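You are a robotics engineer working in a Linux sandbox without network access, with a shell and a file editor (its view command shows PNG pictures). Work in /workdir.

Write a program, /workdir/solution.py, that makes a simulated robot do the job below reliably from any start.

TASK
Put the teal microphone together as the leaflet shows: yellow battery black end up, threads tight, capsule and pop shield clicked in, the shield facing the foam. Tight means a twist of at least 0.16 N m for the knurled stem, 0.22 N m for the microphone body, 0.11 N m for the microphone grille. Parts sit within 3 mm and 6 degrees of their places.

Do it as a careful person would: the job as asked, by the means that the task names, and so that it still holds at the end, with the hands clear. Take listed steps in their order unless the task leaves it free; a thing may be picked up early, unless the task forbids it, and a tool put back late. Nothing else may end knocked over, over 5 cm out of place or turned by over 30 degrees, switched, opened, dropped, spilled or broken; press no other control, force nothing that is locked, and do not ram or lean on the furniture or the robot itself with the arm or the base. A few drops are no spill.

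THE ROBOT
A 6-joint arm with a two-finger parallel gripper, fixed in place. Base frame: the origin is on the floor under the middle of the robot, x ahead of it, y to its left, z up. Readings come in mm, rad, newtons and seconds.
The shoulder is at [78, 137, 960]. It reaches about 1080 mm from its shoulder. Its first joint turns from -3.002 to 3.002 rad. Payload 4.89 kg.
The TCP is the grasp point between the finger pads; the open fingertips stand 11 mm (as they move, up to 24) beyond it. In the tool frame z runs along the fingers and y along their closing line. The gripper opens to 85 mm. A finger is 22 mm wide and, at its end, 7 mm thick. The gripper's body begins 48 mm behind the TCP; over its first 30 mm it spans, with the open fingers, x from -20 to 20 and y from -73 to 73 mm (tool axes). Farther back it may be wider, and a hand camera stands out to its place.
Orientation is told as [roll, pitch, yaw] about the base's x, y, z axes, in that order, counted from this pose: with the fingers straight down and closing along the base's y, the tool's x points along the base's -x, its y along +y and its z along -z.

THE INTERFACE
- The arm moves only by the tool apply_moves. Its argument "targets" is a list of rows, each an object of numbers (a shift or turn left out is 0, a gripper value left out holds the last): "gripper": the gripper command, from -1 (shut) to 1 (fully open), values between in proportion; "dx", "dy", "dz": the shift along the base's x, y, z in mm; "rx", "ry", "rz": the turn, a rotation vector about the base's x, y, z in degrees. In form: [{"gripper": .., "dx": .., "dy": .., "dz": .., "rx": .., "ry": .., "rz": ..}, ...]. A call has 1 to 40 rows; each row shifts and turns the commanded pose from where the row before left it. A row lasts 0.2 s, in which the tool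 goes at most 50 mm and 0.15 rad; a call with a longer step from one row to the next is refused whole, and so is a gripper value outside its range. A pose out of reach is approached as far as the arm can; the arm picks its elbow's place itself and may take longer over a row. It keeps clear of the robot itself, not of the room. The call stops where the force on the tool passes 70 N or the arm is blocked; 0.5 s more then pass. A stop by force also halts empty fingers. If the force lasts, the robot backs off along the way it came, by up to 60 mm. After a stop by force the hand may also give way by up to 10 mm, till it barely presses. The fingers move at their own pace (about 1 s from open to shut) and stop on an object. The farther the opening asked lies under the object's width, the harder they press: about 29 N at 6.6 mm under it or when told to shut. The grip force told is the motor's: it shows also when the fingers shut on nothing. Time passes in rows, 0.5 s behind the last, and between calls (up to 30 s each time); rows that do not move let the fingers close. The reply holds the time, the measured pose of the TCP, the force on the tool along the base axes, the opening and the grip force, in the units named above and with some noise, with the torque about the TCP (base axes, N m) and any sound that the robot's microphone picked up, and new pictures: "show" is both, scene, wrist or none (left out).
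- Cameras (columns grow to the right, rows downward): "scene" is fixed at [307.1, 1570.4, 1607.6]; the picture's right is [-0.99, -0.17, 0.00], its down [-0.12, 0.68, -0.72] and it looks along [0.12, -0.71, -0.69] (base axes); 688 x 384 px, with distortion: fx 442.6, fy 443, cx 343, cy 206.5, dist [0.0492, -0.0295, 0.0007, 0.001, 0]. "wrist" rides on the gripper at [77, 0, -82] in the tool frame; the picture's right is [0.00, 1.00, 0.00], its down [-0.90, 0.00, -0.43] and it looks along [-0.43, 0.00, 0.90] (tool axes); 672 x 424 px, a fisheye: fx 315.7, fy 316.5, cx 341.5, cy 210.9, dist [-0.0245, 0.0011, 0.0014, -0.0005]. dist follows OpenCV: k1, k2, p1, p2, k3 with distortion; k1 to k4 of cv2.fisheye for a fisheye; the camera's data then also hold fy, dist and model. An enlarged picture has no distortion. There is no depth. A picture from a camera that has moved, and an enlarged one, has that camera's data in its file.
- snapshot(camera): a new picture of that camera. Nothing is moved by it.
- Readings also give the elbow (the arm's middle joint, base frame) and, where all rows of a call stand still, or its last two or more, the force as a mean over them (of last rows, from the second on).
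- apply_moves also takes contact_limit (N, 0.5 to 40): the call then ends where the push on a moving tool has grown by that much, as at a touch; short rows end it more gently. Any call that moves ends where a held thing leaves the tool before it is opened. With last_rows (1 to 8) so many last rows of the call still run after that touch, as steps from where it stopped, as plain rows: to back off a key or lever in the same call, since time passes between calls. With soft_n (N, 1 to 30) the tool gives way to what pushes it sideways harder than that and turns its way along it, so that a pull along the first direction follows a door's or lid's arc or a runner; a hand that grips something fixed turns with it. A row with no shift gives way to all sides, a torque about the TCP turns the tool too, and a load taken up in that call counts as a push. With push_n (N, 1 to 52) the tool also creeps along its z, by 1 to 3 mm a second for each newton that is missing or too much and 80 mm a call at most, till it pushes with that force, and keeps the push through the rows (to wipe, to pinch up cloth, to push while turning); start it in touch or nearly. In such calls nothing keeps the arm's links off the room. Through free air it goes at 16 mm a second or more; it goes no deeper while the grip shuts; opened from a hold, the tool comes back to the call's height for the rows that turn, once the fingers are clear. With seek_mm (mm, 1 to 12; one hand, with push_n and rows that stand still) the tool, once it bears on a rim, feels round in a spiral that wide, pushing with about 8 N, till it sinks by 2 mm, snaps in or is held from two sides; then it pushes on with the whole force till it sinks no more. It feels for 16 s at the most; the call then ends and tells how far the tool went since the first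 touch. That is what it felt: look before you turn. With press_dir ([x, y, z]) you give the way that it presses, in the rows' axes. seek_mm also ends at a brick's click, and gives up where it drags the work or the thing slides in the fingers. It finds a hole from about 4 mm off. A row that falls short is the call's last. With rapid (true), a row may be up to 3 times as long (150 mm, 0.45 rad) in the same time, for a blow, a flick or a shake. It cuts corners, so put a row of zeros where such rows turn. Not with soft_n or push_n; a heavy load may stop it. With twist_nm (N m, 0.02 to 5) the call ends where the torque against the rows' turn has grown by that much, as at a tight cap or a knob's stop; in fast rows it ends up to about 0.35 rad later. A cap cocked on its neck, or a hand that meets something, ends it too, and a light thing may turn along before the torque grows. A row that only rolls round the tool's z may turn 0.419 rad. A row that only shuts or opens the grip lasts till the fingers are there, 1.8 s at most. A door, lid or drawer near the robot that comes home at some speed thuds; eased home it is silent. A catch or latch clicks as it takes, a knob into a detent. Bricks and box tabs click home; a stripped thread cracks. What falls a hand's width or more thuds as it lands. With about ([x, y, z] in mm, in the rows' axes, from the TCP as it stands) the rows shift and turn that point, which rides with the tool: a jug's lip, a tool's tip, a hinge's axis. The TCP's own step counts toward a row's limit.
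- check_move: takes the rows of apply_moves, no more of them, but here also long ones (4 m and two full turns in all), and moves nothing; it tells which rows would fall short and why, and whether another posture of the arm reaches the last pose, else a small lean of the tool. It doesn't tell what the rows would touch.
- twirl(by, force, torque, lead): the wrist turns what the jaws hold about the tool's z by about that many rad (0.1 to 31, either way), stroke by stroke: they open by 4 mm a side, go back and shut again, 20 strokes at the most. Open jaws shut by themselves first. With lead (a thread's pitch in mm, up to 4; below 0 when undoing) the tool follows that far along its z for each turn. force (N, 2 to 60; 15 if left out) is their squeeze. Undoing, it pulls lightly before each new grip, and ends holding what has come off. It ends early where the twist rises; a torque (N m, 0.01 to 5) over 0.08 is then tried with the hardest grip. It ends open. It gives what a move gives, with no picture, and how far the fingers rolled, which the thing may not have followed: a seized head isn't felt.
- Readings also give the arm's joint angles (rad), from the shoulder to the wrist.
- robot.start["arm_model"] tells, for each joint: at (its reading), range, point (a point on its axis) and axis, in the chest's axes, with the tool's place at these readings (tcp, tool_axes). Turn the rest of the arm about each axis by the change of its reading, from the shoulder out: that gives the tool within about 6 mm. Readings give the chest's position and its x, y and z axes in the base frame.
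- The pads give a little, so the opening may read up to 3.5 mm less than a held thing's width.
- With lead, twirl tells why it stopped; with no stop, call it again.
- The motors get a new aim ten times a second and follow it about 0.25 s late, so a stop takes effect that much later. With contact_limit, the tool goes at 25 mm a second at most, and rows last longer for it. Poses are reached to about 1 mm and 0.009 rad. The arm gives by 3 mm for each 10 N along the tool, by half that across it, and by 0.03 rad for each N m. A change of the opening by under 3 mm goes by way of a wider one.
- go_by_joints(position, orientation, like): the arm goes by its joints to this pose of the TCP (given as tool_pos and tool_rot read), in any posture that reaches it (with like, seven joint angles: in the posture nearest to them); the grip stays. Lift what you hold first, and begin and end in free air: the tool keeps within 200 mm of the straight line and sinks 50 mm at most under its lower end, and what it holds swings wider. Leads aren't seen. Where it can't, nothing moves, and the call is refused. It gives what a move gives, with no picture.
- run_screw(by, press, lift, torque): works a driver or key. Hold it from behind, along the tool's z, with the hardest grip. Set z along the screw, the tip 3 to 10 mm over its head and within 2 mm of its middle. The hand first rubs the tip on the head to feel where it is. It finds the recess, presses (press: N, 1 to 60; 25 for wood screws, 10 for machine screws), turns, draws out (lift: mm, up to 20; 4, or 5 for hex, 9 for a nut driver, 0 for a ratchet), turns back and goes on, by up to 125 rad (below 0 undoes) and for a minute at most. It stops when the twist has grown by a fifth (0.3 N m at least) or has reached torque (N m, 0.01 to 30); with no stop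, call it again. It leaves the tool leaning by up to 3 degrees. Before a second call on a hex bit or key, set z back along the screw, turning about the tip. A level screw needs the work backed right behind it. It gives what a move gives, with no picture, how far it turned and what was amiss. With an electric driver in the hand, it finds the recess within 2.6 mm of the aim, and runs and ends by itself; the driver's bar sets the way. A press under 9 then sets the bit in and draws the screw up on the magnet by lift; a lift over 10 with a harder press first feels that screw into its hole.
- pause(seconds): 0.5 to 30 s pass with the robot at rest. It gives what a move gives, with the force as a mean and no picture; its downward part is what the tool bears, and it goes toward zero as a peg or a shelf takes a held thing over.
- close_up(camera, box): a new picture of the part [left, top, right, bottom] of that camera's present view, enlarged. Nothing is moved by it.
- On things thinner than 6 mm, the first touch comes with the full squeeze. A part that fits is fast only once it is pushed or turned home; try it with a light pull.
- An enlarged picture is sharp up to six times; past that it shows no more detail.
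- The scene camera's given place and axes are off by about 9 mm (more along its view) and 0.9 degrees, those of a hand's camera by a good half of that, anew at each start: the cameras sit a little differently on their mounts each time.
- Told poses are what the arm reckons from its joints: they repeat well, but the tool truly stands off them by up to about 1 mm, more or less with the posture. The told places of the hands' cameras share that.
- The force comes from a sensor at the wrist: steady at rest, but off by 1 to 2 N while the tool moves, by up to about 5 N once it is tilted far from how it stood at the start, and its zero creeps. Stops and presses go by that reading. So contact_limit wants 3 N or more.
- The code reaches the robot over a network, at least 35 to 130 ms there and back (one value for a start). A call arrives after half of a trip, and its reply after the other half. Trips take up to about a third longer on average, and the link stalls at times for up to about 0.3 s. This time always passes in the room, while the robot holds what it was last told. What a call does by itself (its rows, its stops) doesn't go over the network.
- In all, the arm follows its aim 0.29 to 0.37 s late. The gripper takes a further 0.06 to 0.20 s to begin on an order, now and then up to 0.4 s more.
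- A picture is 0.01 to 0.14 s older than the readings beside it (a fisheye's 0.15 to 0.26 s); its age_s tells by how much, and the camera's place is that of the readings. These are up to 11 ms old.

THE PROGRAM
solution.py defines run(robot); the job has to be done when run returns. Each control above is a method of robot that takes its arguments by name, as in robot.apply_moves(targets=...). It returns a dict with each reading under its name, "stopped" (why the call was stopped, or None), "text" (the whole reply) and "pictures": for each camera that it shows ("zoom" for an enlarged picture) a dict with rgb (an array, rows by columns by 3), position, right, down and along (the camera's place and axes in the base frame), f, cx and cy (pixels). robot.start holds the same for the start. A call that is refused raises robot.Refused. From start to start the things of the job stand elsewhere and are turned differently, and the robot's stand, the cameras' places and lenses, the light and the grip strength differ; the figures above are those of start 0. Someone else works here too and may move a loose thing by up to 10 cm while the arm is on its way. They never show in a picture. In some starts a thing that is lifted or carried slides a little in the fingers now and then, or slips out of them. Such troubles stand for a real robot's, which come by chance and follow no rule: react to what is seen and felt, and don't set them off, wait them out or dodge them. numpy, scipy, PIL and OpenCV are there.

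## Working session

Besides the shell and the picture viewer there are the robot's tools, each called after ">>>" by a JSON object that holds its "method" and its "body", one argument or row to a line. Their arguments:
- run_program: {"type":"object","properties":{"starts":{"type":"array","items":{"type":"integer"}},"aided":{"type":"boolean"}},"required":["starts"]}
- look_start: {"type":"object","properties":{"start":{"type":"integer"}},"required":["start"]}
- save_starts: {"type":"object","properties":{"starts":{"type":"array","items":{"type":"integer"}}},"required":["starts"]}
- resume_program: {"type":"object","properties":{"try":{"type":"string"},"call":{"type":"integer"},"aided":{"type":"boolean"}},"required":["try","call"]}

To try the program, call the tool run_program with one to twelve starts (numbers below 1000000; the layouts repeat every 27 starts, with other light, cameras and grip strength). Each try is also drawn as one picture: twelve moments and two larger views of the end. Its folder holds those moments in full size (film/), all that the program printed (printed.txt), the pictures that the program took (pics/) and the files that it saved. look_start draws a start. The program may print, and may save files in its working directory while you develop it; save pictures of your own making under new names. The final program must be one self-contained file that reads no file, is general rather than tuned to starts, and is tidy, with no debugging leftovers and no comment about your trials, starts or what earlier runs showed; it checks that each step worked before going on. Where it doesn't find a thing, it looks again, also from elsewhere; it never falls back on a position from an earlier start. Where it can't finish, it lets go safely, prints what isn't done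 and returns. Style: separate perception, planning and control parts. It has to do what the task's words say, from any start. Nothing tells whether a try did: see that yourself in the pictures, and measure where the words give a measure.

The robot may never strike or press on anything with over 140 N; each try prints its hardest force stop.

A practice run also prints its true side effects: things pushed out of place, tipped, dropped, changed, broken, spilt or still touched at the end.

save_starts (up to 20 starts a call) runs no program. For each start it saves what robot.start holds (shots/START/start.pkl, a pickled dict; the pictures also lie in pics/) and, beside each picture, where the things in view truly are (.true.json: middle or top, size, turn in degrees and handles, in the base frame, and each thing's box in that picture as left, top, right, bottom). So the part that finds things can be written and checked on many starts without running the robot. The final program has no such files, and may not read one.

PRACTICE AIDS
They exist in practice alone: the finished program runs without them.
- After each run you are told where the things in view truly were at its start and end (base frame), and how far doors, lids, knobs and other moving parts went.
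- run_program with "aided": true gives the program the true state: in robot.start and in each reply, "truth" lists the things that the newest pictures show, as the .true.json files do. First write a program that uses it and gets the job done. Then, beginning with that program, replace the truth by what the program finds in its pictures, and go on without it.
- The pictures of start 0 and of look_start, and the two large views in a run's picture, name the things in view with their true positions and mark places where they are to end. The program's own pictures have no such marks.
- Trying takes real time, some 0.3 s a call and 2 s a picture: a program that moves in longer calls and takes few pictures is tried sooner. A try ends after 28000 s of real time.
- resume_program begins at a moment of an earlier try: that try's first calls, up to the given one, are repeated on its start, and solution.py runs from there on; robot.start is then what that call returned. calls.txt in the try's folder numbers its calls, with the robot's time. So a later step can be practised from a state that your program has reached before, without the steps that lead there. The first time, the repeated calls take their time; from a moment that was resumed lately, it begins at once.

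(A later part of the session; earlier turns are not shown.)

```bash
cd /workdir; sed -n 278,318p src/30_see.py; echo ......; cat src/40_plan.py
```

```text
    return place.out(UP * DISC_HEIGHT if part is SHIELD else part.middle)


def fit_loose(views, part, place, span, sweep=12 * DEG):
    """Fits a part on the desk within `span` of the given place; where its heading shows, also within `sweep` of that."""
    if part is not SHIELD and not place.lying:
        return fit_level(views, part, place, span)
    pivot, tries = hub(part, place), []
    for yaw in np.arange(-sweep, sweep + DEG, 3 * DEG):
        turned = place.turned(UP * yaw, pivot)
        shift, support = best_shift(views, part, turned, grid(EAST, NORTH, span, 1))
        tries.append((support, turned.shifted(shift)))
    sway = 0.015 if place.lying else 0.04
    return fit_pose(views, part, max(tries, key=lambda item: item[0])[1], [3 * EAST, 3 * NORTH, UP],
                    [sway * EAST, sway * NORTH, 0.05 * UP], pivot, (5, 3, 2, 1, 0.7))


def fit_roughly(view, part, guess):
    """Fits a guess to one view. The part may rest on something, and a lying part may point any way."""
    ray, fits = unit(view.camera.p - hub(part, guess)), []
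    for lift in (0, 20):
        place = fit_loose([view], part, guess.shifted(lift * ray), 7, (90 if guess.lying else 12) * DEG)[0]
        fits.append(fit_pose([view], part, place, [3 * EAST, 3 * NORTH, 8 * ray], 0.05 * np.eye(3) if guess.lying else (),
                             hub(part, place), (3, 2, 1, 0.7)))
    return max(fits, key=lambda fit: fit[1])


def fit_in_depth(views, part, place):
    """Takes a fit to the first view on to both views, which show how high the part rests and how it slants."""
    pivot, tries = hub(part, place), []
    ray = unit(views[0].camera.p - pivot)
    for slant in np.arange(-0.4, 0.41, 0.05) if place.lying else (0,):
        slanted = place.turned(slant * unit(np.cross(ray, place.axis)), pivot)
        shift, support = best_shift(views, part, slanted, np.outer(np.arange(-24, 25), ray))
        tries.append((support - 0.1 * abs(slant), slanted.shifted(shift)))
    return fit_pose(views, part, max(tries, key=lambda item: item[0])[1], 3 * np.eye(3),
                    0.06 * np.eye(3) if place.lying or part is SHIELD else (), pivot, (4, 3, 2, 1, 0.7))


def fit_held(view, part, place):
    """Fits a part between the fingers. It mostly stays or slides straight down; more freedom has to fit better."""
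......
# ======================================================================== planning

class Reach:
    """Where the arm can go, worked out from the model that the robot gives of itself."""
    SPARE, ROLL = 10.0, 2.9

    def __init__(self, start):
        model = start["arm_model"]
        chest = Pose(np.array(start["chest position"]), np.array(start["chest axes"]).T)
        point, across = chest.out(model["point"]), chest.R @ model["axis"][1]
        tcp, tool_z = chest.out(model["tcp"]), chest.R @ model["tool_axes"][2]
        self.base = point[0]
        self.length = sum(np.linalg.norm(np.cross(point[b] - point[a], across)) for a, b in ((1, 3), (3, 4)))
        self.offset = (point[5] - point[0]) @ across
        self.hand = (tcp - point[5]) @ tool_z
        self.wrist = np.linalg.norm(tcp - self.hand * tool_z - point[5])

    def solve(self, pose):
        """The length that the arm has to spare, the first and last joints' angles, and the wrist's joints."""
        centre = pose.p - self.hand * pose.axis
        slew = bearing(centre - self.base) - np.arcsin(min(1.0, self.offset / apart(centre, self.base)))
        across = heading(slew + np.pi / 2)
        ahead = unit(np.cross(pose.axis, across))
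        bend = centre - self.wrist * ahead
        forearm_end = bend - self.offset * across
        spare = self.length - np.linalg.norm(forearm_end - self.base)
        roll = np.arctan2(pose.R[:, 1] @ ahead, -pose.R[:, 0] @ ahead)
        return spare, slew, roll, np.array([centre, bend, forearm_end])

    def excess(self, pose):
        """How far, in mm of length or hundredths of a radian of roll, a pose lies outside the arm's safe range."""
        spare, _, roll, _ = self.solve(pose)
        return max(self.SPARE - spare, 100 * (abs(roll) - self.ROLL))

    def reaches(self, pose):
        return self.excess(pose) < 0

    def headroom(self, pose, most):
        """How far a pose can be lifted, by `most` at the most, and still be in reach."""
        return next((z for z in np.arange(most, 0, -5.0) if self.reaches(pose.shifted(UP * z))), 0.0)

    def yaw(self, pose):
        """The tool's yaw, counted on as the last joint winds."""
        _, slew, roll, _ = self.solve(pose)
        return slew - roll + wrap(bearing(pose.R[:, 1]) - np.pi / 2 - slew + roll)

    def outward(self, point):
        return bearing(point - self.base)

    def between(self, a, b):
        """Poses along the straight way from a to b that never wind the last joint past its end."""
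        yaws = self.yaw(a), self.yaw(b)
        first, last = (turn(-UP * yaw) @ pose.R for yaw, pose in zip(yaws, (a, b)))
        tip = Rotation.from_matrix(last @ first.T).as_rotvec()
        angle = abs(yaws[1] - yaws[0]) + np.linalg.norm(tip)
        count = int(max(np.linalg.norm(b.p - a.p) / 35, angle / 0.14)) + 1
        return [Pose(a.p + t * (b.p - a.p), turn(UP * (yaws[0] + t * (yaws[1] - yaws[0]))) @ turn(t * tip) @ first)
                for t in np.arange(1, count + 1) / count]


def box_distance(boxes, points):
    """The least distance between any of the boxes and any of the points."""
    outside = np.maximum(np.maximum(boxes[:, None, 0] - points, points - boxes[:, None, 1]), 0)
    return float(np.sqrt((outside ** 2).sum(axis=2).min())) if len(points) else np.inf


class Space:
    """The free space over the desk, given points on everything that stands there."""
    AMPLE, WRIST_RADIUS = 40.0, 65.0

    def __init__(self, reach, desk, points):
        self.reach, self.desk, self.points = reach, desk, points

    def clearance(self, pose, opening, load=None, excess=0.0):
        """The room around the hand and its load (a part and its pose in tool axes); below 0 if out of reach."""
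        if self.reach.excess(pose) >= excess:
            return -1.0
        boxes = hand_boxes(opening)
        rise = pose.p[2] + np.minimum(boxes[2:, 0] * pose.R[2], boxes[2:, 1] * pose.R[2]).sum(axis=1) - self.desk
        local = pose.into(self.points)
        local = local[(np.abs(local[:, :2]) < 150).all(axis=1) & (local[:, 2] < 70)]
        room = [self.AMPLE, rise.min(), box_distance(boxes, local)]
        joints = self.reach.solve(pose)[3]
        high = self.points[self.points[:, 2] > joints[:, 2].min() - self.WRIST_RADIUS - self.AMPLE]
        room.append(np.linalg.norm(high[:, None] - joints, axis=2).min(initial=joints[:, 2].min() - self.desk)
                    - self.WRIST_RADIUS)
        if load:
            part, held = load
            room += [solid.distance((pose @ held).into(self.points)) for solid in part.solids]
        return max(0.0, min(room))

    def shaft(self, pose, opening, rise):
        """The least room on the way straight up from a pose."""
        return min(self.clearance(pose.shifted(UP * z), opening) for z in np.linspace(0, rise, int(rise / 30) + 2))

    def ways(self, start, goal):
        """Ways up, across and down: first the low ones, then also those that are drawn in toward the arm."""
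        for inward, rise in product((0, 60, 130, 220), (0, 30, 60, 100, 150, 200, 270)):
            z = max(start.p[2], goal.p[2]) + rise
            corners = [Pose(np.r_[end.p[:2], z] - inward * heading(self.reach.outward(end.p)), end.R)
                       for end in (start, goal)]
            stops = [start, *corners, goal]
            yield [pose for a, b in zip(stops, stops[1:]) if np.abs(a.p - b.p).max() + np.abs(a.R - b.R).max() > 1e-4
                   for pose in self.reach.between(a, b)]

    def route(self, start, goal, opening, load=None):
        """The first way with room all along, or else the best; near an end less room will do if that end has less."""
        excess = max(0.0, self.reach.excess(start) + 1, self.reach.excess(goal) + 1)
        ends = [(end.p, 0.8 * self.clearance(end, opening, load, excess)) for end in (start, goal)]
        best, most = None, 0.1
        for way in self.ways(start, goal):
            margin = 1.0
            for pose in way[:-1]:
                wanted = min(25.0, *(room + 0.1 * np.linalg.norm(pose.p - end) for end, room in ends))
                margin = min(margin, (self.clearance(pose, opening, load, excess) + 1) / (wanted + 1))
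                if margin <= most:
                    break
            if margin == 1:
                return way
            if margin > most:
                best, most = way, margin
        if best is None:
            raise Trouble("there is no free way for the hand")
        return best


def pad_reach(tilt):
    """How far the lowest corner of a tilted finger is below the middle of its pad."""
    return 11 * abs(np.sin(tilt)) + 12 * np.cos(tilt)


def grip_pose(part, place, yaw, tilt):
    """The tool's pose that takes a part at this place; yaw and tilt are counted in the part's axes."""
    axes = tool_axes(yaw, tilt)
    return place @ Pose(UP * (part.tips + pad_reach(tilt)) - axes[:, 2] * (fingertip(part.width) - 12), axes)


def backward(tool):
    """The level direction from the fingertips of a tilted hand toward its wrist."""
    return -heading(bearing(tool.axis))


def aligned(tool, part, held, seat):
    """The pose nearest to the tool's that has the held part at its seat, the shield facing the right way."""
    place = tool @ held
    if part is SHIELD:
        spin = min((Rotation.from_matrix(seat.R @ turn(UP * flip) @ place.R.T).as_rotvec() for flip in (0, np.pi)),
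                   key=np.linalg.norm)
    else:
        spin = swing(place.axis, seat.axis)
    return tool.turned(spin, place.p).shifted(seat.p - place.p)


@dataclass(frozen=True)
class Grip:
    """How a part is taken: the tool's pose, the part's width between the fingers, and their opening on the way."""
    pose: Pose
    width: float
    opening: float

    def following(self, before, after):
        """The tool's pose once the part is found at a slightly other place; a fallen part keeps to the desk."""
        if before.upright:
            return after @ before.inverse() @ self.pose
        point = before.into(self.pose.p) * UP
        spin = wrap(bearing(after.axis) - bearing(before.axis)) if before.lying else 0.0
        return self.pose.turned(UP * spin, before.out(point)).shifted((after.out(point) - before.out(point)) * [1, 1, 0])


@dataclass
class Bench:
    """What is known about the desk: the microphone as far as it is built, the loose parts and other things."""
    foot: Pose
    socket: Pose
    others: np.ndarray = field(default_factory=lambda: np.zeros((0, 3)))
    loose: dict = field(default_factory=dict)
    mounted: list = field(default_factory=list)
    last_seen: dict = field(default_factory=dict)
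    homes: dict = field(default_factory=dict)       # where each part last stood upright

    @property
    def desk(self):
        return self.foot.p[2]

    def seat(self, part, above=0.0):
        if part is SHIELD:
            return Pose(self.socket.p + UP * (part.seat - SOCKET.seat + above),
                        turn(UP * bearing(self.socket.p - self.foot.p)))
        return self.foot.shifted(UP * (part.seat + above))

    def stack(self, without=None):
        return [(FOOT, self.foot), (SOCKET, self.socket)] + [
            (part, self.seat(part)) for part in self.mounted if part is not without]

    def things(self, without=None):
        return self.stack(without) + [(part, place) for part, place in self.loose.items() if part is not without]

    def lose(self, part, point):
        """Notes that a part's place is no longer known, and where it last was."""
        self.loose.pop(part, None)
        self.mounted = [other for other in self.mounted if other is not part]
        self.last_seen[part] = np.r_[point[:2], self.desk]

    def found(self, part, place):
        self.loose[part] = place
        self.others = self.others[cKDTree(place.out(part.cloud)).query(self.others)[0] > 10]

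    def move_foot(self, place):
        self.foot, self.socket = place, self.socket.shifted(place.p - self.foot.p)


class Planner:
    """Chooses poses of the hand that are in reach and keep clear of everything on the bench."""
    YAWS = np.arange(160, -161, -8) * DEG
    ENOUGH = 20.0

    def __init__(self, reach, mount):
        self.reach, self.mount, self.bench = reach, mount, None

    def space(self, *without):
        if self.bench is None:
            return Space(self.reach, USUAL_DESK, np.zeros((0, 3)))
        clouds = [place.out(part.cloud) for part, place in self.bench.things() if part not in without]
        return Space(self.reach, self.bench.desk, np.vstack([self.bench.others, *clouds]))

    def lookout(self, point, height, yaw, tilt):
        """A pose with the camera `height` above a point, or as near to that as the arm gets."""
        axes, inward = tool_axes(yaw, tilt), -heading(self.reach.outward(point))
        poses = (Pose(point + UP * height + back * inward - axes @ self.mount.p, axes) for back in range(0, 600, 15))
        return next((pose for pose in poses if self.reach.reaches(pose)), None)

    def stereo_stations(self, foot):
        """Pairs of poses over and beside the foot: first looking down, then looking out across the desk."""
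        yaw = self.reach.outward(foot.p)
        out, along = heading(yaw), heading(yaw + np.pi / 2)
        down = [(side, 430, -10 * DEG, 30, 40) for side in (-230, 0, 230)]
        across = [(side, 450, 22 * DEG, 12, 26) for side in (230, 0, -230)]
        for side, height, tilt, back, aside in down + across:
            first = self.lookout(foot.p + side * along - 30 * out, height, yaw, tilt)
            yield first, first.shifted(-back * out - aside * np.copysign(1, side) * along)

    def near_views(self):
        """Poses close over the foot from different sides."""
        space, foot = self.space(), self.bench.foot.p
        for yaw, height, tilt in ((100, 170, 0), (50, 75, 0), (0, 110, 25), (-50, 170, 0), (-100, 75, 0)):
            options = (Pose(foot + UP * (height + more) - back * heading(self.reach.outward(foot)),
                            tool_axes(self.reach.outward(foot) + yaw * DEG, tilt * DEG))
                       for more in (0, 40, 90) for back in (0, 30, 60, 90, 120))
            yield from islice((pose for pose in options if space.shaft(pose, MAX_OPENING, 90) > 15), 1)

    @staticmethod
    def release(part):
        return part.width + (7 if part is SHIELD else 12)

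    def touch(self):
        """A pose with the shut fingertips on the foot's plate, or None if there is no room for one."""
        bench, outward = self.bench, self.reach.outward(self.bench.foot.p)
        for tilt, side, yaw in product((0, 8 * DEG, 16 * DEG), (0, 55, -55), (0, 90, -90)):
            point = bench.foot.p + UP * SOCKET.seat - 38 * heading(outward + side * DEG)
            axes = tool_axes(outward + yaw * DEG, tilt)
            pose = Pose(point + UP * 11 * np.sin(tilt) - axes[:, 2] * fingertip(0), axes)
            if apart(point, bench.socket.p) > 32 and self.space(FOOT, SOCKET).shaft(pose, 0, 70) > 12:
                return pose
        return None

    @staticmethod
    def tilts(part):
        return np.array((30, 22, 38, 46) if part is SHIELD else (0, 15, 30, -15)) * DEG

    def pick(self, part):
        """A grip on a standing part in which it can also be mounted."""
        place, space, opening = self.bench.loose[part], self.space(part), part.width + 18
        outward, top, options = self.reach.outward(place.p), part.height - part.tips, []
        yaws = np.array([-0.5, 0.5]) * np.pi if part is SHIELD else outward + self.YAWS
        for rank, tilt in enumerate(self.tilts(part)):
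            grips = [grip_pose(part, place, yaw, tilt) for yaw in yaws]
            there = min(10.0, self.setting(part, grips[0].inverse() @ place, self.bench.seat(part))[0])
            for grip in grips:
                rise = max(top + 35, self.reach.headroom(grip, top + 90))
                room = min(self.ENOUGH, space.shaft(grip, opening, rise))
                awkward = abs(self.reach.yaw(grip) - outward) + 1.5 * rank + (top + 90 - rise) / 5
                options.append((min(room, there) >= 2, room + there - awkward, grip))
        free, _, grip = max(options, key=lambda option: option[:2])
        if not free:
            raise Trouble("there is no room to take it")
        return Grip(grip, part.width, opening)

    def fallen_grips(self, part, place, tipping, least):
        """The grips on a fallen part that leave `least` mm of room, the best first.

        For tipping the hand leans far over toward the part's top, so that it can follow through a quarter turn.
        """
        space, top, options = self.space(part), bearing(place.axis), []
        holds = SHIELD_HOLDS if part is SHIELD else [
            (along, part.width) for along in (max(19.0, 0.62 * part.height), 0.4 * part.height, 0.22 * part.height)]
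        yaws = np.array([top, top + np.pi]) if place.lying else self.reach.outward(place.p) + self.YAWS[::3]
        if tipping:
            ways = product(holds[:1], yaws[:1] if place.lying else yaws, (-55, -50, -60, -45))
        elif place.lying:
            ends = [(part.height / 2, part.height)] if part.height < 70 else []
            ways = chain(product(holds, yaws, (0, -18, 18, -35, 35, -50)), product(ends, yaws + np.pi / 2, (0, -18, 18)))
        else:
            ways = product([(min(20.0, part.height / 2), part.width)], yaws, (0, -18, 18))
        for ((along, width), yaw, tilt), gap in product(ways, (18, 9)):
            axes, pad = tool_axes(yaw, tilt * DEG), place.out(UP * along)
            below = pad[2] - (6 if part is SHIELD else part.radius) if place.lying else place.p[2] - part.height
            pad[2] = max(pad[2], max(self.bench.desk + 1.5, below + 2) + pad_reach(tilt * DEG))
            pose = Pose(pad - axes[:, 2] * (fingertip(width) - 12), axes)
            room = space.shaft(pose, width + gap, 2 * part.radius + 60)
            if room >= least:
                odd = abs(tilt + 55 * tipping) / 20 + abs(along - holds[0][0]) / 15
                options.append((min(room, 11.0) + 0.3 * gap - odd, Grip(pose, width, width + gap)))
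        return [grip for _, grip in sorted(options, key=lambda option: -option[0])]

    def spots(self, part, free, taken):
        """Points near a fallen part that have the most free ground round them."""
        merit = np.minimum(cKDTree(taken).query(free)[0], part.radius + 35)
        merit -= 0.08 * np.linalg.norm(free - self.bench.loose[part].p, axis=1)
        chosen = []
        for point in free[np.argsort(-merit)]:
            if len(chosen) < 16 and all(apart(point, other) > 35 for other in chosen):
                chosen.append(point)
        return chosen

    def landings(self, part, grip, tipping, free, taken):
        """Places with room where a fallen part can be put down in this grip; the shield stands only in its holder."""
        place, space, taken_tree = self.bench.loose[part], self.space(part), cKDTree(taken[:, :2])
        held = grip.pose.inverse() @ place
        tipped = turn(-grip.pose.R[:, 1] * 90 * DEG * tipping) @ place.R
        in_holder = tipping and part is SHIELD
        spots = [self.bench.homes[part].out(UP * 9) - UP * 9] if in_holder else self.spots(part, free, taken)
        for least, spot, yaw in product((12, 4), spots, sorted(self.YAWS[::2], key=abs)):
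            axes = turn(UP * (self.reach.outward(spot) + yaw + np.pi / 2 - bearing(grip.pose.R[:, 1]))) @ tipped
            straight = np.round(axes[2, 2]) * UP if abs(axes[2, 2]) > 0.7 else heading(bearing(axes[:, 2]))
            axes = turn(swing(axes[:, 2], straight)) @ axes
            goal = Pose(spot, axes) if in_holder else part.resting(spot, axes)
            if in_holder or taken_tree.query(goal.out(part.cloud)[:, :2])[0].min() > 8:
                pose = goal @ held.inverse()
                if min(space.shaft(pose.shifted(back * backward(pose)), grip.width + 12, 120)
                       for back in (0, 35 * in_holder)) >= least:
                    yield goal

    def righting(self, part, free, taken):
        """A grip on a fallen part and a place for it: a quarter turn more upright, or else where that can be done next."""
        place = self.bench.loose[part]
        slants = 0.1 < abs(place.axis[2]) < 0.9
        for grip in [] if slants else self.fallen_grips(part, place, True, 4)[:6]:
            for goal in self.landings(part, grip, True, free, taken):
                return grip, goal
        for grip in self.fallen_grips(part, place, False, 1)[:4]:
            for goal in self.landings(part, grip, False, free, taken):
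                if self.fallen_grips(part, goal, True, 9):
                    return grip, goal
        raise Trouble("there is no room to stand it up")

    def setting(self, part, held, seat):
        """The room for the hand, and its pose, as it brings a held part to its seat."""
        space, outward = self.space(part, *self.bench.mounted), self.reach.outward(seat.p)
        plain = seat @ held.inverse()
        yaws = (0, np.pi) if part is SHIELD else outward + self.YAWS + np.pi / 2 - bearing(plain.R[:, 1])
        poses = [plain.turned(UP * yaw, seat.p) for yaw in yaws]
        rooms = [min(self.ENOUGH, space.shaft(pose, self.release(part), part.mouth - part.seat + 25)) for pose in poses]
        if part.thread:
            rooms = [min(rooms[i:i + 6]) if i + 6 <= len(rooms) else -1 for i in range(len(rooms))]
        return max(zip(rooms, poses), key=lambda option: option[0] - abs(self.reach.yaw(option[1]) - outward))

    def foot_turn(self):
        """The least turn of the foot after which the hand can bring the shield to its socket."""
        grips = [grip_pose(SHIELD, Pose(np.zeros(3)), np.pi / 2, tilt).inverse() for tilt in self.tilts(SHIELD)]
        for angle in sorted(np.arange(-90, 91, 10) * DEG, key=abs):
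            seat = self.bench.seat(SHIELD).turned(UP * angle, self.bench.foot.p)
            if any(self.setting(SHIELD, held, seat.shifted(UP * 8))[0] > 8 for held in grips):
                return angle
        return 0.0

    def stroke(self, part):
        """The longest free run of poses that turns a part clockwise on its thread."""
        seat = self.bench.seat(part, part.thread / 2)
        space, runs = self.space(part, *self.bench.mounted), []
        for tilt in np.array((0, 12, 24)) * DEG:
            poses = [grip_pose(part, seat, self.reach.outward(seat.p) + yaw, tilt) for yaw in self.YAWS]
            free = [space.shaft(pose, self.release(part), part.height) > 9 for pose in poses]
            for good, run in groupby(zip(free, poses), key=lambda item: item[0]):
                run = [pose for _, pose in run]
                runs += [(min(len(run), 14) - 12 * tilt, len(run), run)] if good else []
        run = max(runs, key=lambda item: item[:2], default=(0, 0, []))[2]
        if len(run) < 5:
            raise Trouble("there is no room to turn it")
        return run
```

```bash
cd /workdir; cat src/50_ctrl.py; sed -n 1,260p src/60_job.py
```

```text
# ======================================================================== control

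class Arm:
    """Moves the robot and keeps its latest readings."""
    LAG = 15.0      # a tool that ends farther than this from its aim did not get there

    def __init__(self, robot):
        self.robot, self.clicks = robot, 0
        self.read(robot.start)
        self.aim = self.pose
        self.mount = self.pose.inverse() @ told_camera(robot.start["pictures"]["wrist"])

    def call(self, control, **arguments):
        try:
            return control(**arguments)
        except self.robot.Refused as refusal:
            raise Trouble(f"the robot refused: {refusal}") from refusal

    def read(self, reply):
        self.pose = Pose(np.array(reply["tool_pos"]),
                         Rotation.from_euler("xyz", reply["tool_rot"]).as_matrix() @ FINGERS_DOWN)
        self.force, self.torque = np.array(reply["contact_force"]), np.array(reply["torque"])
        self.opening, self.stopped = reply["grip_width"], reply["stopped"]
        self.clicks += any(line.startswith("heard") and ("snap" in line or "click" in line)
                           for line in reply["text"].splitlines())

    def follow(self, way, opening=None, rest=0, **limits):
        """Runs through the poses, one row each, then `rest` rows at a standstill. Tells whether it got to the end."""
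        rows = []
        for before, after in zip([self.aim, *way], way):
            step = np.r_[after.p - before.p, Rotation.from_matrix(after.R @ before.R.T).as_rotvec(degrees=True)]
            rows.append(dict(zip(("dx", "dy", "dz", "rx", "ry", "rz"), step.tolist())))
        rows += [{"dx": 0.0} for _ in range(max(rest, not rows))]
        if opening is not None:
            rows[0]["gripper"] = float(np.clip(2 * opening / MAX_OPENING - 1, -1, 1))
        for first in range(0, len(rows), 40):
            self.read(self.call(self.robot.apply_moves, targets=rows[first:first + 40], **limits))
            self.aim = way[:first + 40][-1] if way else self.aim
            if self.stopped or "push_n" in limits or np.linalg.norm(self.pose.p - self.aim.p) > self.LAG:
                self.aim = self.pose
                return False
        return True

    def go(self, goal, pace=35.0, **options):
        """A short straight move of `pace` mm a row."""
        start = self.aim
        spin = Rotation.from_matrix(goal.R @ start.R.T).as_rotvec()
        count = int(max(np.linalg.norm(goal.p - start.p) / pace, np.linalg.norm(spin) / 0.12)) + 1
        return self.follow([Pose(start.p + t * (goal.p - start.p), turn(t * spin) @ start.R)
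                            for t in np.arange(1, count + 1) / count], **options)

    def go_exactly(self, goal, **options):
        """Like go, but counted from where the tool is read to be, which takes out the play in the joints."""
        self.aim = self.pose
        return self.go(goal, **options)

    def rise(self, height, **options):
        return self.go(self.aim.shifted(UP * height), **options)

    def press(self, force, rows=3, **options):
        """Pushes straight down with this force."""
        self.follow([], rest=rows, push_n=force, press_dir=[0, 0, -1], **options)

    def set_opening(self, opening):
        self.follow([], opening=opening)

    def wait(self, seconds):
        self.read(self.robot.pause(seconds=seconds))

    def twist(self, point):
        """The torque on the tool about the vertical through this point."""
        return float(self.torque[2] + np.cross(self.pose.p - point, self.force)[2] / 1000)

    def snapshot(self, camera="wrist"):
        return self.robot.snapshot(camera=camera)["pictures"][camera]

    def close_up(self, box):
        return self.call(self.robot.close_up, camera="wrist", box=[int(round(v)) for v in box])["pictures"]["zoom"]


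# ======================================================================== the job

class Job:
    """Builds the microphone part by part, and checks each step before it goes on."""
    TIGHTER = 1.6           # threads are tightened to this many times the twist that counts as tight
    HOVER = 22.0            # height over its mouth at which a held part is lined up

    def __init__(self, robot):
        self.arm = Arm(robot)
        self.eyes = Eyes(self.arm)
        self.plan = Planner(Reach(robot.start), self.arm.mount)
        self.bench, self.done = None, []
        self.part = self.held = self.width = None       # what the hand holds, its pose in the tool, its width there
        self.rest = None                                # where it is put down if it is not mounted

    def run(self):
        self.retry("looking round", self.survey)
        for part in ORDER:
            self.retry(part.name, self.mount, part)
            self.done.append(part)
            if part is STEM:
                self.retry("turning the foot", self.turn_foot)

    def retry(self, name, step, *arguments):
        for tries_left in (4, 3, 2, 1, 0):
            try:
                return step(*arguments)
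            except SETBACKS as trouble:
                print(f"{name}: {trouble}")
                self.free_hand()
                if not tries_left or isinstance(trouble, Missing):
                    raise

    def mount(self, part):
        if part not in self.bench.mounted and not self.fell_in_place(part):
            self.fetch(part)
            self.insert(part)
            self.let_go(part)
        if part.thread:
            self.inspect(part, part.thread)
            self.screw(part)
        self.inspect(part)

    # ---- moving

    def travel(self, goal, opening=None):
        """Goes to a pose by a free way, and comes to rest there."""
        arm, load = self.arm, self.part and (self.part, self.held)
        if goal is None:
            raise Trouble("that place is out of reach")
        width = self.width if load else max(opening or 0, arm.opening)
        way = self.plan.space(self.part).route(arm.aim, goal, width, load)
        arrived = arm.follow(way, opening=None if load else opening, rest=2)
        self.check_grip()
        if not arrived:
            raise Trouble(f"the hand did not get there: {arm.stopped}")

    def check_grip(self):
        arm = self.arm
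        if self.part and (arm.opening < 0.45 * self.width or "left the tool" in (arm.stopped or "")):
            self.bench.lose(self.part, arm.pose.p)
            self.part = None
            raise Trouble("it slipped out of the fingers")

    def reach_down(self, grip):
        """The last stretch to a grip, slowly enough to stop at a touch."""
        if not self.arm.go_exactly(grip, pace=5, contact_limit=6, rest=2):
            raise Trouble("the hand touched something on its way down")

    def close_on(self, width, lightly=False):
        self.arm.set_opening(width - 4 if lightly else 0)
        if not (-3 if lightly else -4) < self.arm.opening - width < 3:
            raise Trouble("the fingers did not close on it")

    def leave(self, part):
        """Opens the fingers and lifts them clear of a part."""
        self.arm.set_opening(self.plan.release(part))
        self.arm.rise(part.height - part.tips + 22, pace=15, rest=2)

    def free_hand(self):
        """Puts down whatever the hand holds, and lifts the open hand clear."""
        arm = self.arm
        if self.part:
            with suppress(*SETBACKS):
                self.carry_to_rest()
        with suppress(Trouble):
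            if self.part:
                self.put_down()
            else:
                arm.set_opening(min(MAX_OPENING, arm.opening + 12))
            wanted = min(70, (self.bench.desk if self.bench else USUAL_DESK) + 300 - arm.aim.p[2])
            arm.rise(self.plan.reach.headroom(arm.aim, wanted), pace=15, rest=2)

    def carry_to_rest(self):
        """Brings the held part to just over the place where it is to be put down."""
        arm, part = self.arm, self.part
        self.travel((self.rest @ self.held.inverse()).shifted(UP * 45))
        self.measure_held()
        pose = aligned(arm.pose, part, self.held, self.rest)
        arm.go_exactly(pose.shifted(UP * 28))
        arm.go_exactly(pose.shifted(UP * (22 if part is SHIELD else 8)), pace=4, contact_limit=4)

    def put_down(self):
        """Lowers the held part till it bears on the desk, the shield in its holder, and lets go of it."""
        arm, part, place = self.arm, self.part, self.arm.pose @ self.held
        in_holder, self.part = part is SHIELD and place.upright, None
        self.bench.lose(part, place.out(part.middle))
        arm.rise(self.bench.desk - 12 - place.out(part.cloud)[:, 2].min(), pace=1.2, contact_limit=3.5)
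        if in_holder and self.height_held() > HOLDER_FLOOR + 7:
            arm.press(5, seek_mm=4)
        arm.set_opening(min(MAX_OPENING, arm.opening + 12))
        if in_holder and arm.pose.p[2] < self.bench.desk + DISC_HEIGHT:
            arm.go(arm.aim.shifted(35 * backward(arm.aim)), pace=8)

    def withdraw(self):
        if self.bench:
            outward = self.plan.reach.outward(self.bench.foot.p)
            self.travel(self.plan.lookout(self.bench.foot.p - 150 * heading(outward), 450, outward, 0))

    # ---- finding things

    def hover(self, point):
        self.travel(self.plan.lookout(point, 430, self.plan.reach.outward(point), -10 * DEG), MAX_OPENING)

    def look_down(self, point):
        self.hover(point)
        return self.eyes.wide()

    def places_to_look(self):
        """Where the room camera sees parts, then all round in front of the robot."""
        middle = np.r_[self.plan.reach.base[:2], USUAL_DESK]
        yield from work_areas(View(self.arm.robot.start["pictures"]["scene"]), middle)[:3]
        yield from work_areas(View(self.arm.snapshot("scene")), middle)[:2]
        for angle in sorted(np.arange(-120, 121, 30) * DEG, key=abs):
            yield middle + 750 * heading(angle)

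    def find_foot(self):
        for point in self.places_to_look():
            view = self.look_down(point)
            for score, place in search([view], FOOT, [Pose(point)], 450, 2):
                socket = find_socket([view], place)[0]
                if score > 0.3 and view.colour_match(SOCKET, socket, np.zeros((1, 3)))[0] > 0.4:
                    self.eyes.white = view.white
                    return place
        raise Trouble("the microphone's foot is nowhere to be seen")

    def survey(self):
        """Finds the foot, calibrates the wrist camera on it, and maps the parts and whatever else stands about."""
        eyes, plan = self.eyes, self.plan
        foot, pairs, close = self.find_foot(), [], []
        for station in plan.stereo_stations(foot):
            pairs.append([])
            for pose in station:
                self.travel(pose)
                pairs[-1].append(eyes.wide())
        for yaw in (-90 * DEG, 90 * DEG):
            self.travel(plan.lookout(foot.p, 420, plan.reach.outward(foot.p) + yaw, 0))
            close.append(eyes.close(foot.out(FOOT.cloud), 30))
        wide = sum(pairs, [])
        eyes.error, foot = calibrate(wide + close, foot, 10)
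        self.bench = bench = plan.bench = Bench(foot, find_socket(close, foot)[0], loose=find_parts(wide[:6:2], foot))
        bench.others = other_things(pairs, bench.things(), bench.desk)
        for pose in plan.near_views():
            self.travel(pose)
            close.append(eyes.close(foot.out(FOOT.cloud), 8))
        eyes.error, bench.foot = calibrate(close, foot, 10)
        felt = bench.foot.shifted(UP * self.feel_height())
        close.append(eyes.close(bench.foot.out(FOOT.cloud), 8))
        eyes.error, bench.foot = calibrate(close, felt, 0.05)
        bench.socket = find_socket(close, bench.foot)[0]
        bench.loose = {part: place.shifted(UP * (bench.desk - foot.p[2])) for part, place in bench.loose.items()}
        bench.homes = dict(bench.loose)

    def feel_height(self):
        """Touches the foot with the fingertips; gives how much higher it stands than it was seen."""
        arm, touch = self.arm, self.plan.touch()
        if touch is None:
            return 0.0
        self.travel(touch.shifted(UP * 70), 0)
        arm.set_opening(0)
        arm.go_exactly(touch.shifted(UP * 12), pace=5, contact_limit=6)
        if arm.stopped or arm.go(touch.shifted(-UP * 12), pace=0.8, contact_limit=3):
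            raise Trouble("the foot is not where it was seen")
        higher = arm.pose.p[2] - touch.p[2]
        arm.rise(20, pace=10)
        arm.rise(50, opening=MAX_OPENING, rest=6)
        return higher

    def keep_track(self):
        """Notes which of the loose parts have been moved since they were last seen."""
        view, bench = self.eyes.wide(), self.bench
        for part, place in list(bench.loose.items()):
            match, seen = view.evidence(part, place, grid(EAST, NORTH, 4, 2))
            if match.max() > 0.2 or seen.mean() < 0.5 or part is SHIELD:
                continue
            for score, there in search([view], part, [place], 120):
                if score > 0.35 and not overlaps(part, there, bench.things()):
                    bench.loose[part] = there
                    break

    def find(self, part):
        """Looks for a part from two sides: near where it last was, then all round the foot."""
        bench = self.bench
        out = heading(self.plan.reach.outward(bench.foot.p))
        along, last = np.cross(UP, out), bench.last_seen.get(part, bench.foot.p)
        points = [last, last, last - 120 * out, last + 120 * out] + [
            bench.foot.p + side * along + ahead * out for ahead in (-80, 120) for side in (0, -230, 230)]
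        for point, side in zip(points, cycle((170, -170))):
            self.hover(point + side * along)
            glimpses = self.eyes.glimpses(part, point, bench.things(part))
            if glimpses:
                self.hover(np.r_[hub(part, glimpses[0][1])[:2], bench.desk] - side * along)
                if place := self.eyes.best_glimpse(part, glimpses, bench.desk):
                    return bench.found(part, place)
        raise Missing("it is nowhere to be seen")

    def fell_in_place(self, part):
        """Whether a part that was lost right over the microphone shows on it."""
        bench = self.bench
        if part not in bench.loose and part in bench.last_seen and apart(bench.last_seen[part], bench.seat(part).p) < 40:
            if self.eyes.seated(part, bench.seat(part), bench.stack(part)):
                bench.mounted.append(part)
        return part in bench.mounted

    def check_foot(self, view):
        """Measures the foot in a view; tells whether it is still where it was."""
        bench = self.bench
        view.screens = bench.stack()[1:] + ([(self.part, self.arm.pose @ self.held)] if self.part else [])
        place, share = fit_level([view], FOOT, bench.foot, 5)
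        view.screens = []
        if share < 0.5 or apart(place.p, bench.foot.p) > 3:
            return False
        bench.move_foot(place)
        return True

    def check_socket(self):
        """Measures the socket from near by; tells whether it is still where it was."""
        bench = self.bench
        screens = [(part, place) for part, place in bench.stack() if part is not SOCKET]
        place = self.eyes.confirm(SOCKET, bench.socket, 4, screens + [(self.part, self.arm.pose @ self.held)])
        bench.socket = place or bench.socket
        return place is not None

    def follow_foot(self):
        """Finds the foot and its socket again, in case it has been moved."""
        bench = self.bench
        self.arm.wait(2)
        for side in (0, 120, -120):
            point = bench.foot.p + side * heading(self.plan.reach.outward(bench.foot.p) + np.pi / 2)
            for _, place in search([self.look_down(point)], FOOT, [bench.foot], 150, 1):
                view = self.eyes.close(place.out(FOOT.cloud), 12)
                bench.move_foot(fit_level([view], FOOT, place, 8)[0])
                if self.check_foot(view):
                    socket, share = find_socket([view], bench.foot)
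                    if self.eyes.convincing(view, SOCKET, socket, share):
                        bench.socket = socket
                        return
        raise Trouble("the foot is nowhere to be seen")

    # ---- taking a part
```

```bash
cd /workdir; sed -n 261,530p src/60_job.py; cat dev/spy.py; cat dev/drop2.py
```

```text
    def stays(self, part, span, tolerance):
        """Measures a loose part afresh; tells whether it is where it was thought to be."""
        bench = self.bench
        before = bench.loose[part]
        place = self.eyes.confirm(part, before, span, bench.things(part))
        if place:
            bench.loose[part] = place
        return bool(place) and apart(place.out(part.middle), before.out(part.middle)) < tolerance

    def approach(self, part, grip):
        """Brings the open fingers round a part; tells whether the part stayed put meanwhile."""
        arm, bench = self.arm, self.bench
        before, pose = bench.loose[part], grip.pose
        near = UP * (before.out(part.cloud)[:, 2].max() - pose.p[2] + fingertip(grip.width) + 22)
        self.travel(pose.shifted(near + UP * self.plan.reach.headroom(pose.shifted(near), 60)), grip.opening)
        self.keep_track()
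        if bench.loose[part] is not before:
            return False
        if self.plan.space(part).shaft(pose, grip.opening, near[2]) < 0.5:
            raise Trouble("something has been put in the way")
        arm.go(pose.shifted(near), rest=4)
        if not self.stays(part, 10, 7):
            return False
        pose = grip.following(before, bench.loose[part])
        arm.go(pose.shifted(near), rest=1)
        self.reach_down(pose)
        if part is SHIELD or self.stays(part, 4, 2.5):
            return True
        arm.go(pose.shifted(near))
        return False

    def take(self, part, grip):
        """Lifts a part; tells whether it was there to be taken."""
        arm, bench = self.arm, self.bench
        if not self.approach(part, grip):
            arm.wait(2)
            bench.lose(part, bench.loose[part].out(part.middle))
            return False
        self.close_on(grip.width)
        place, across = bench.loose.pop(part), arm.pose.R[:, 1]
        gripped = place.out(UP * place.into(arm.pose.out(UP * (fingertip(grip.width) - 12)))[2])
        centred = place.shifted(across * ((arm.pose.p - gripped) @ across))
        self.part, self.held, self.width, self.rest = part, arm.pose.inverse() @ centred, grip.width, place
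        if place.upright:
            bench.homes[part] = place
        arm.go(arm.aim.shifted(20 * (place.axis if place.upright else UP)), pace=7)
        self.check_grip()
        arm.rise(25)
        self.check_grip()
        return True

    def set_right(self, part):
        """Stands a fallen part up again, or takes the first step toward that."""
        bench = self.bench
        view = self.look_down(np.r_[bench.loose[part].p[:2], bench.desk])
        anchors = [bench.foot.p] + [home.p for home in bench.homes.values()]
        grip, goal = self.plan.righting(part, *free_ground(view, part, bench.loose[part], anchors))
        if self.take(part, grip):
            self.rest = goal
            self.free_hand()

    def fetch(self, part):
        """Gets a part into the hand, upright. After any trouble its place is no longer trusted."""
        bench = self.bench
        try:
            for _ in range(8):
                if part not in bench.loose:
                    self.find(part)
                if not bench.loose[part].upright:
                    self.set_right(part)
                elif self.take(part, self.plan.pick(part)):
                    return
            raise Trouble("it does not stay where it is seen")
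        finally:
            if part in bench.loose:
                bench.lose(part, bench.loose[part].out(part.middle))

    # ---- mounting it

    def measure_held(self, *also):
        """Measures how the part sits in the fingers, in a view that also shows the given points."""
        arm, part = self.arm, self.part
        place = arm.pose @ self.held
        view = self.eyes.close(np.vstack([place.out(part.cloud), *also]), 8, self.bench.stack())
        place, share = fit_held(view, part, place)
        if not self.eyes.convincing(view, part, place, share):
            raise Trouble("it is not to be seen in the fingers")
        self.held = arm.pose.inverse() @ place
        return view

    def height_held(self):
        """How far the held part's underside is above the desk."""
        return (self.arm.pose @ self.held).p[2] - self.bench.desk

    def line_up(self, part):
        """Brings the held part over its mouth; gives the tool's pose that has it at its seat."""
        arm, bench = self.arm, self.bench
        for _ in range(3):
            room, pose = self.plan.setting(part, self.held, bench.seat(part))
            if room < 1:
                raise Trouble("there is no room for the hand at the microphone")
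            self.travel(pose.shifted(UP * (part.mouth + self.HOVER - part.seat)))
            arm.wait(0.5)
            view = self.measure_held(bench.foot.out(FOOT.cloud))
            if self.check_foot(view) and (part is not SHIELD or self.check_socket()):
                return aligned(arm.pose, part, self.held, bench.seat(part))
            self.follow_foot()
        raise Trouble("the foot does not stay where it is seen")

    def deepest(self, part, seated):
        """How far over its seat a part can be brought while it is held."""
        if part is not BATTERY:
            return part.thread
        corners = seated.out(np.array([[x, 0, fingertip(part.width)] for x in (-11, 11)]))
        return max(0.0, self.bench.seat(BODY).p[2] + BODY.height + 2.5 - corners[:, 2].min())

    def lower(self, part, seated):
        """Lowers a lined-up part onto the microphone, feeling for the way in; tells whether it went in."""
        arm = self.arm
        stop, mouth, clicks = self.deepest(part, seated), part.mouth - part.seat, arm.clicks

        def short():
            self.check_grip()
            return self.height_held() - part.seat - stop

        arm.go_exactly(seated.shifted(UP * (mouth + 11)), pace=8)
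        arm.go_exactly(seated.shifted(UP * (mouth + 3)), pace=4)
        beyond = 0 if part is BATTERY else 8
        arm.go_exactly(seated.shifted(UP * (stop - beyond)), pace=2.0 if mouth - stop > 16 else 1.2, contact_limit=4)
        if part.clicks and arm.clicks > clicks:
            return True
        if abs(short()) > 2.2:
            self.measure_held()
        if part is BATTERY:
            if self.height_held() > part.mouth - 12:
                arm.press(5, seek_mm=3)
                self.check_grip()
                self.measure_held()
            return self.height_held() < part.mouth - 12
        if short() > (4 if part.clicks else 2.2):
            arm.press(8, seek_mm=4)
        if not part.clicks:
            return abs(short()) < 2.5
        if arm.clicks == clicks and abs(short()) < 6:
            arm.press(16, rows=8)
        return arm.clicks > clicks or (abs(short()) < 4 and self.sits_fast())

    def sits_fast(self):
        """Tries the held part with a light pull."""
        arm = self.arm
        arm.go_exactly(arm.pose, rest=2)
        down = arm.aim
        came_up = arm.rise(4, pace=0.3, contact_limit=3)
        if not came_up:
            arm.go(down)
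        return not came_up

    def insert(self, part):
        for _ in range(3):
            if self.lower(part, self.line_up(part)):
                return
            self.arm.rise(part.mouth + self.HOVER - self.height_held(), pace=8)
        raise Trouble("it does not go in")

    def let_go(self, part):
        """Leaves a part on the microphone, a threaded one with a first bit of a turn."""
        arm, bench = self.arm, self.bench
        if part.thread:
            arm.follow([arm.aim.turned(-UP * angle, bench.foot.p).shifted(-UP * angle)
                        for angle in np.arange(1, 9) * 5 * DEG], twist_nm=0.1)
        self.part = None
        bench.mounted.append(part)
        arm.set_opening(self.plan.release(part))
        arm.rise(bench.seat(part, part.thread).p[2] + part.height + 44 - arm.aim.p[2], pace=15, rest=2)

    def screw(self, part):
        """Runs a part down its thread in long strokes with a light grip, then tightens it.

        A thread that gets tight early may only be binding, so it has to get tight a second time at the same place.
        """
        arm, stroke, yaw = self.arm, self.plan.stroke(part), self.plan.reach.yaw
        self.travel(stroke[0].shifted(UP * (part.height - part.tips + 25)), self.plan.release(part))
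        self.reach_down(stroke[0])
        turned, tight_at = 0.0, -np.inf
        for _ in range(int(3 * THREAD_TURN / (yaw(stroke[0]) - yaw(stroke[-1]))) + 3):
            self.close_on(part.width, lightly=True)
            through = arm.follow([pose.shifted(-UP * 0.05 * i) for i, pose in enumerate(stroke)], twist_nm=0.09)
            turned += yaw(stroke[0]) - yaw(arm.pose)
            self.stroke_back(part, stroke)
            if through:
                continue
            if self.tighten(part, stroke):
                if turned > 0.88 * THREAD_TURN or turned < tight_at + 45 * DEG:
                    return self.leave(part)
                tight_at = turned
            self.stroke_back(part, stroke)
        raise Trouble("its thread does not get tight")

    def stroke_back(self, part, stroke):
        arm, yaw = self.arm, self.plan.reach.yaw
        arm.set_opening(self.plan.release(part))
        back = [pose for pose in stroke[::-1] if yaw(pose) > yaw(arm.pose) - 2 * DEG] or stroke[:1]
        arm.follow(back, rest=2)

    def tighten(self, part, stroke):
        """Turns on in small steps with the full grip; tells whether the twist rose to that of a tight thread.

        The hand gives way sideways meanwhile, since a side load makes a thread bind.
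        """
        arm, axis = self.arm, self.bench.foot.p
        zero, unloaded, peak = arm.twist(axis), arm.force, 0.0
        self.close_on(part.width)
        for step in range(min(30, 3 * (len(stroke) - 1))):
            way = np.clip(0.1 * (arm.force - unloaded), -1, 1) * [1, 1, 0]
            arm.go(arm.aim.turned(-UP * 2.5 * DEG, axis).shifted(way), rest=2)
            peak = max(peak, arm.twist(axis) - zero)
            if peak > self.TIGHTER * part.twist:
                return True
            if step >= 7 and peak < 0.085:
                return False
        return peak > 1.25 * part.twist

    def turn_foot(self):
        """Turns the foot, lifted by its tight stem, if the hand could not bring the shield to the socket."""
        arm, angle = self.arm, self.plan.foot_turn()
        if not angle:
            return
        stroke = self.plan.stroke(STEM)[::1 if angle < 0 else -1][:2 + int(abs(angle) / (8 * DEG))]
        self.travel(stroke[0].shifted(UP * 65), self.plan.release(STEM))
        self.reach_down(stroke[0])
        self.close_on(STEM.width)
        arm.follow([pose.shifted(UP * 8) for pose in stroke[:1] * 3 + stroke], rest=2)
        arm.rise(-12, pace=1, contact_limit=5)
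        self.leave(STEM)
        self.follow_foot()

    def inspect(self, part, allowance=0.0):
        """Checks in a picture that a part sits at its seat, or at most `allowance` above it."""
        bench, place = self.bench, None
        if self.check_foot(self.eyes.close(bench.foot.out(FOOT.cloud), 8)):
            place = self.eyes.seated(part, bench.seat(part), bench.stack(part))
        if place is None:
            self.follow_foot()
            place = self.eyes.seated(part, bench.seat(part), bench.stack(part))
        if place is None:
            bench.lose(part, bench.foot.p)
            raise Trouble("it is not on the microphone")
        off = bench.seat(part).inverse() @ place
        if off.p[2] > allowance + 3 or Rotation.from_matrix(off.R).magnitude() > 5 * DEG:
            if not part.thread:
                bench.lose(part, place.p)
                bench.loose[part] = place
            raise Trouble("it does not sit right")


def run(robot):
    job = Job(robot)
    try:
        job.run()
        print("The microphone is assembled.")
    except SETBACKS:
        print("Stopped. Not mounted: " + ", ".join(part.name for part in ORDER if part not in job.done) + ".")
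    with suppress(Trouble):
        job.withdraw()


# ---- development wrapper
Pose.lean=property(lambda s:float(np.arccos(np.clip(s.R[2,2],-1,1))))
import pickle, time, traceback
NAMES={'round microphone foot':FOOT,'knurled stem':STEM,'shock mount':MOUNT,'microphone body':BODY,'yellow battery':BATTERY,'microphone capsule':CAPSULE,'microphone grille':GRILLE,'foam cover':FOAM,'pop shield':SHIELD}
INV={v:k for k,v in NAMES.items()}
np.set_printoptions(suppress=True,linewidth=200)
LOG=open('log.txt','w')
def log(*a): print(*a,file=LOG,flush=True)
class Spy:
    def __init__(s,robot): s.r=robot; s.start=robot.start; s.T={}; s.Refused=robot.Refused; s.n=0; s.clock=0; s.rec=[]; s.note(robot.start)
    def note(s,r):
        s.last=r; s.clock=r.get('clock',s.clock)
        for t in r.get('truth') or []: s.T[t['name']]=t
        return r
    def __getattr__(s,k):
        def call(**kw):
            r=s.note(getattr(s.r,k)(**kw)); s.n+=1
            if k=='apply_moves':
                T=kw['targets']; heard=[l for l in r['text'].splitlines() if l.startswith('heard')]
                log('    #%d t%.0f rows%d'%(s.n,s.clock,len(T)),{a:b for a,b in kw.items() if a not in('targets','press_dir')} or '','g%.0f'%((T[0]['gripper']+1)*42.5) if 'gripper' in T[0] else '',r['tool_pos'],'yaw%.1f'%(r['tool_rot'][2]/DEG),'F',r['contact_force'],'tz',r['torque'][2],'w',r['grip_width'],r['finger_force'],r['stopped'] or '',heard or '')
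            elif r.get('pictures'):
                log('    #%d %s'%(s.n,k))
                if KEEP and s.n>KEEPFROM: pickle.dump(dict(pic=list(r['pictures'].values())[0],tool=(JOB.arm.pose.p,JOB.arm.pose.R),w=JOB.arm.opening,truth=dict(s.T),tag=k,err=(JOB.eyes.error.p,JOB.eyes.error.R),white=JOB.eyes.white),open('p%03d.pkl'%s.n,'wb'))
            return r
        return call
KEEP=True; KEEPFROM=0
def terr(part,place):
    t=SPY.T.get(INV.get(part))
    if place is None: return None
    return '%s lean %.1f'%(place.p.round(1),place.lean/DEG)+(' err %s tilt %s'%((place.out(part.middle*(1.2 if part is FOOT else 1))-t['centre']).round(1),t['tilt']) if t else '')
def trace(cls,name,after=None):
    f=getattr(cls,name)
    def g(self,*a,**k):
        log('>',name,*[x.name for x in a if isinstance(x,Part)],'#%d'%SPY.n); t=time.process_time()
        r=f(self,*a,**k)
        if after: log('<',name,after(self,r,*a),'cpu %.0f'%(time.process_time()-t))
        return r
    setattr(cls,name,g)
def state(j):
    b=j.bench; P=lambda p:(p.p,p.R)
    return dict(foot=P(b.foot),socket=P(b.socket),others=b.others,loose={k.name:P(v) for k,v in b.loose.items()},mounted=[p.name for p in b.mounted],err=P(j.eyes.error),white=j.eyes.white,aim=P(j.arm.aim),start={k:v for k,v in SPY.start.items()})
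_mount=Job.mount
def mount(self,part):
    pickle.dump(state(self),open('state_%s.pkl'%part.name.split()[-1],'wb')); pickle.dump(dict(SPY.T),open('truth_%s.pkl'%part.name.split()[-1],'wb')); log('=====',part.name,'#%d t%.0f'%(SPY.n,SPY.clock)); return _mount(self,part)
Job.mount=mount
trace(Job,'survey',lambda j,r:'\n'+'\n'.join('   %s %s'%(p.name,terr(p,q)) for p,q in j.bench.things())+'\n others %d cam %s %s'%(len(j.bench.others),j.eyes.error.p.round(1),Rotation.from_matrix(j.eyes.error.R).as_rotvec(degrees=True).round(2)))
trace(Eyes,'confirm',lambda e,r,part,*a:terr(part,r))
trace(Job,'measure_held',lambda j,r,*a:(terr(j.part,j.arm.pose@j.held),'held',j.held.p.round(1)))
trace(Job,'check_foot',lambda j,r,*a:(r,terr(FOOT,j.bench.foot)))
trace(Job,'lower',lambda j,r,*a:(r,'h %.1f'%j.height_held()))
_ti=Job.tighten; _tw=Arm.twist; TW=[]
def twist(self,p): TW.append(_tw(self,p)); return TW[-1]
Arm.twist=twist
def tighten(self,*a):
    TW.clear(); r=_ti(self,*a); log('< tighten',r,' '.join('%.0f'%(100*(t-TW[0])) for t in TW[1:])); return r
Job.tighten=tighten
trace(Job,'inspect',lambda j,r,part,*a:SPY.T.get(INV[part]))
trace(Eyes,'seated',lambda e,r,part,seat,*a:r and ((r.p-seat.p).round(1),Rotation.from_matrix(r.R@seat.R.T).as_rotvec(degrees=True).round(1)))
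trace(Job,'feel_height',lambda j,r:'desk %.1f seen %.1f'%(j.bench.desk+r,j.bench.desk))
trace(Planner,'foot_turn',lambda p,r:r/DEG)
trace(Job,'sits_fast',lambda j,r:r)
trace(Planner,'pick',lambda p,r,part:'tilt %.0f yaw %.0f room %.0f'%(180-r.pose.lean/DEG,p.reach.yaw(r.pose)/DEG,p.space(part).shaft(r.pose,r.opening,100)))
trace(Planner,'righting',lambda p,r,part,*a:'tilt %.0f w %.0f/%.0f room %.0f goal %s lean %.0f'%(180-r[0].pose.lean/DEG,r[0].width,r[0].opening,p.space(part).shaft(r[0].pose,r[0].opening,100),r[1].p.round(),r[1].lean/DEG))
trace(Eyes,'glimpses',lambda e,r,part,*a:''.join('\n      g %.2f %s'%(v.merit(part,q),terr(part,q)) for v,q in r))
_fd=fit_in_depth
def fit_in_depth(views,part,place):
    q,s=_fd(views,part,place); log('      d share %.2f merits %.2f %.2f %s'%(s,*[v.merit(part,q) for v in views],terr(part,q))); return q,s
trace(Job,'find',lambda j,r,part:(terr(part,j.bench.loose[part]),SPY.T.get(INV[part])))
trace(Planner,'stroke',lambda p,r,part:'tilt %.0f yaw %.0f..%.0f'%(180-r[0].lean/DEG,p.reach.yaw(r[0])/DEG,p.reach.yaw(r[-1])/DEG))
for n in('put_down','follow_foot','free_hand','let_go','screw','keep_track'): trace(Job,n)
_conv=Eyes.convincing
def conv(view,part,place,share):
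    z=np.zeros((1,3)); log('  ?',part.name,'share %.2f colour %.2f ev %.2f'%(share,view.colour_match(part,place,z)[0],view.evidence(part,place,z)[0][0])); return _conv(view,part,place,share)
Eyes.convincing=staticmethod(conv)
_init=Job.__init__
def init(self,robot):
    global JOB; JOB=self; _init(self,robot)
Job.__init__=init
_print=print
def print(*a,**k):
    _print(*a,**k)
    if 'file' not in k: _print('!!',*a,file=LOG,flush=True)
_run=run
def run(robot):
    global SPY; SPY=Spy(robot)
    try: _run(SPY)
    except Exception: print(traceback.format_exc())
    import resource; print('clock %.0f calls %d cpu %.0f rss %.0f'%(SPY.clock,SPY.n,time.process_time(),resource.getrusage(0).ru_maxrss/1024))

# ---- practice accidents in mid-carry
_follow=Arm.follow; RNG=None; PLAN=None
def follow(self,way,opening=None,rest=0,**limits):
    global RNG,PLAN
    j=JOB
    if j.part and RNG is None:
        RNG=np.random.default_rng(int(abs(j.bench.foot.p[1])*100)+SEED); PLAN=[ORDER[i] for i in RNG.choice(8,COUNT,replace=False)]
    if j.part and j.part in PLAN and not limits and len(way)>5 and rest==2:
        PLAN.remove(j.part); k=min(36,int(RNG.integers(1,len(way)-2))); log('ACCIDENT',j.part.name,'row',k,'of',len(way),'h %.0f'%((way[k]@j.held).p[2]-j.bench.desk),'from foot %.0f'%apart(way[k].p,j.bench.foot.p))
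        rows=[]
        for a,b in zip([self.aim,*way],way[:k+3]):
            rows.append(dict(zip(("dx","dy","dz","rx","ry","rz"),np.r_[b.p-a.p,Rotation.from_matrix(b.R@a.R.T).as_rotvec(degrees=True)].tolist())))
        rows[k]['gripper']=float(2*(self.opening+7)/85-1)
        self.read(self.robot.apply_moves(targets=rows)); self.aim=way[:k+3][-1]
        self.set_opening(0); return False
    return _follow(self,way,opening,rest,**limits)
Arm.follow=follow
```

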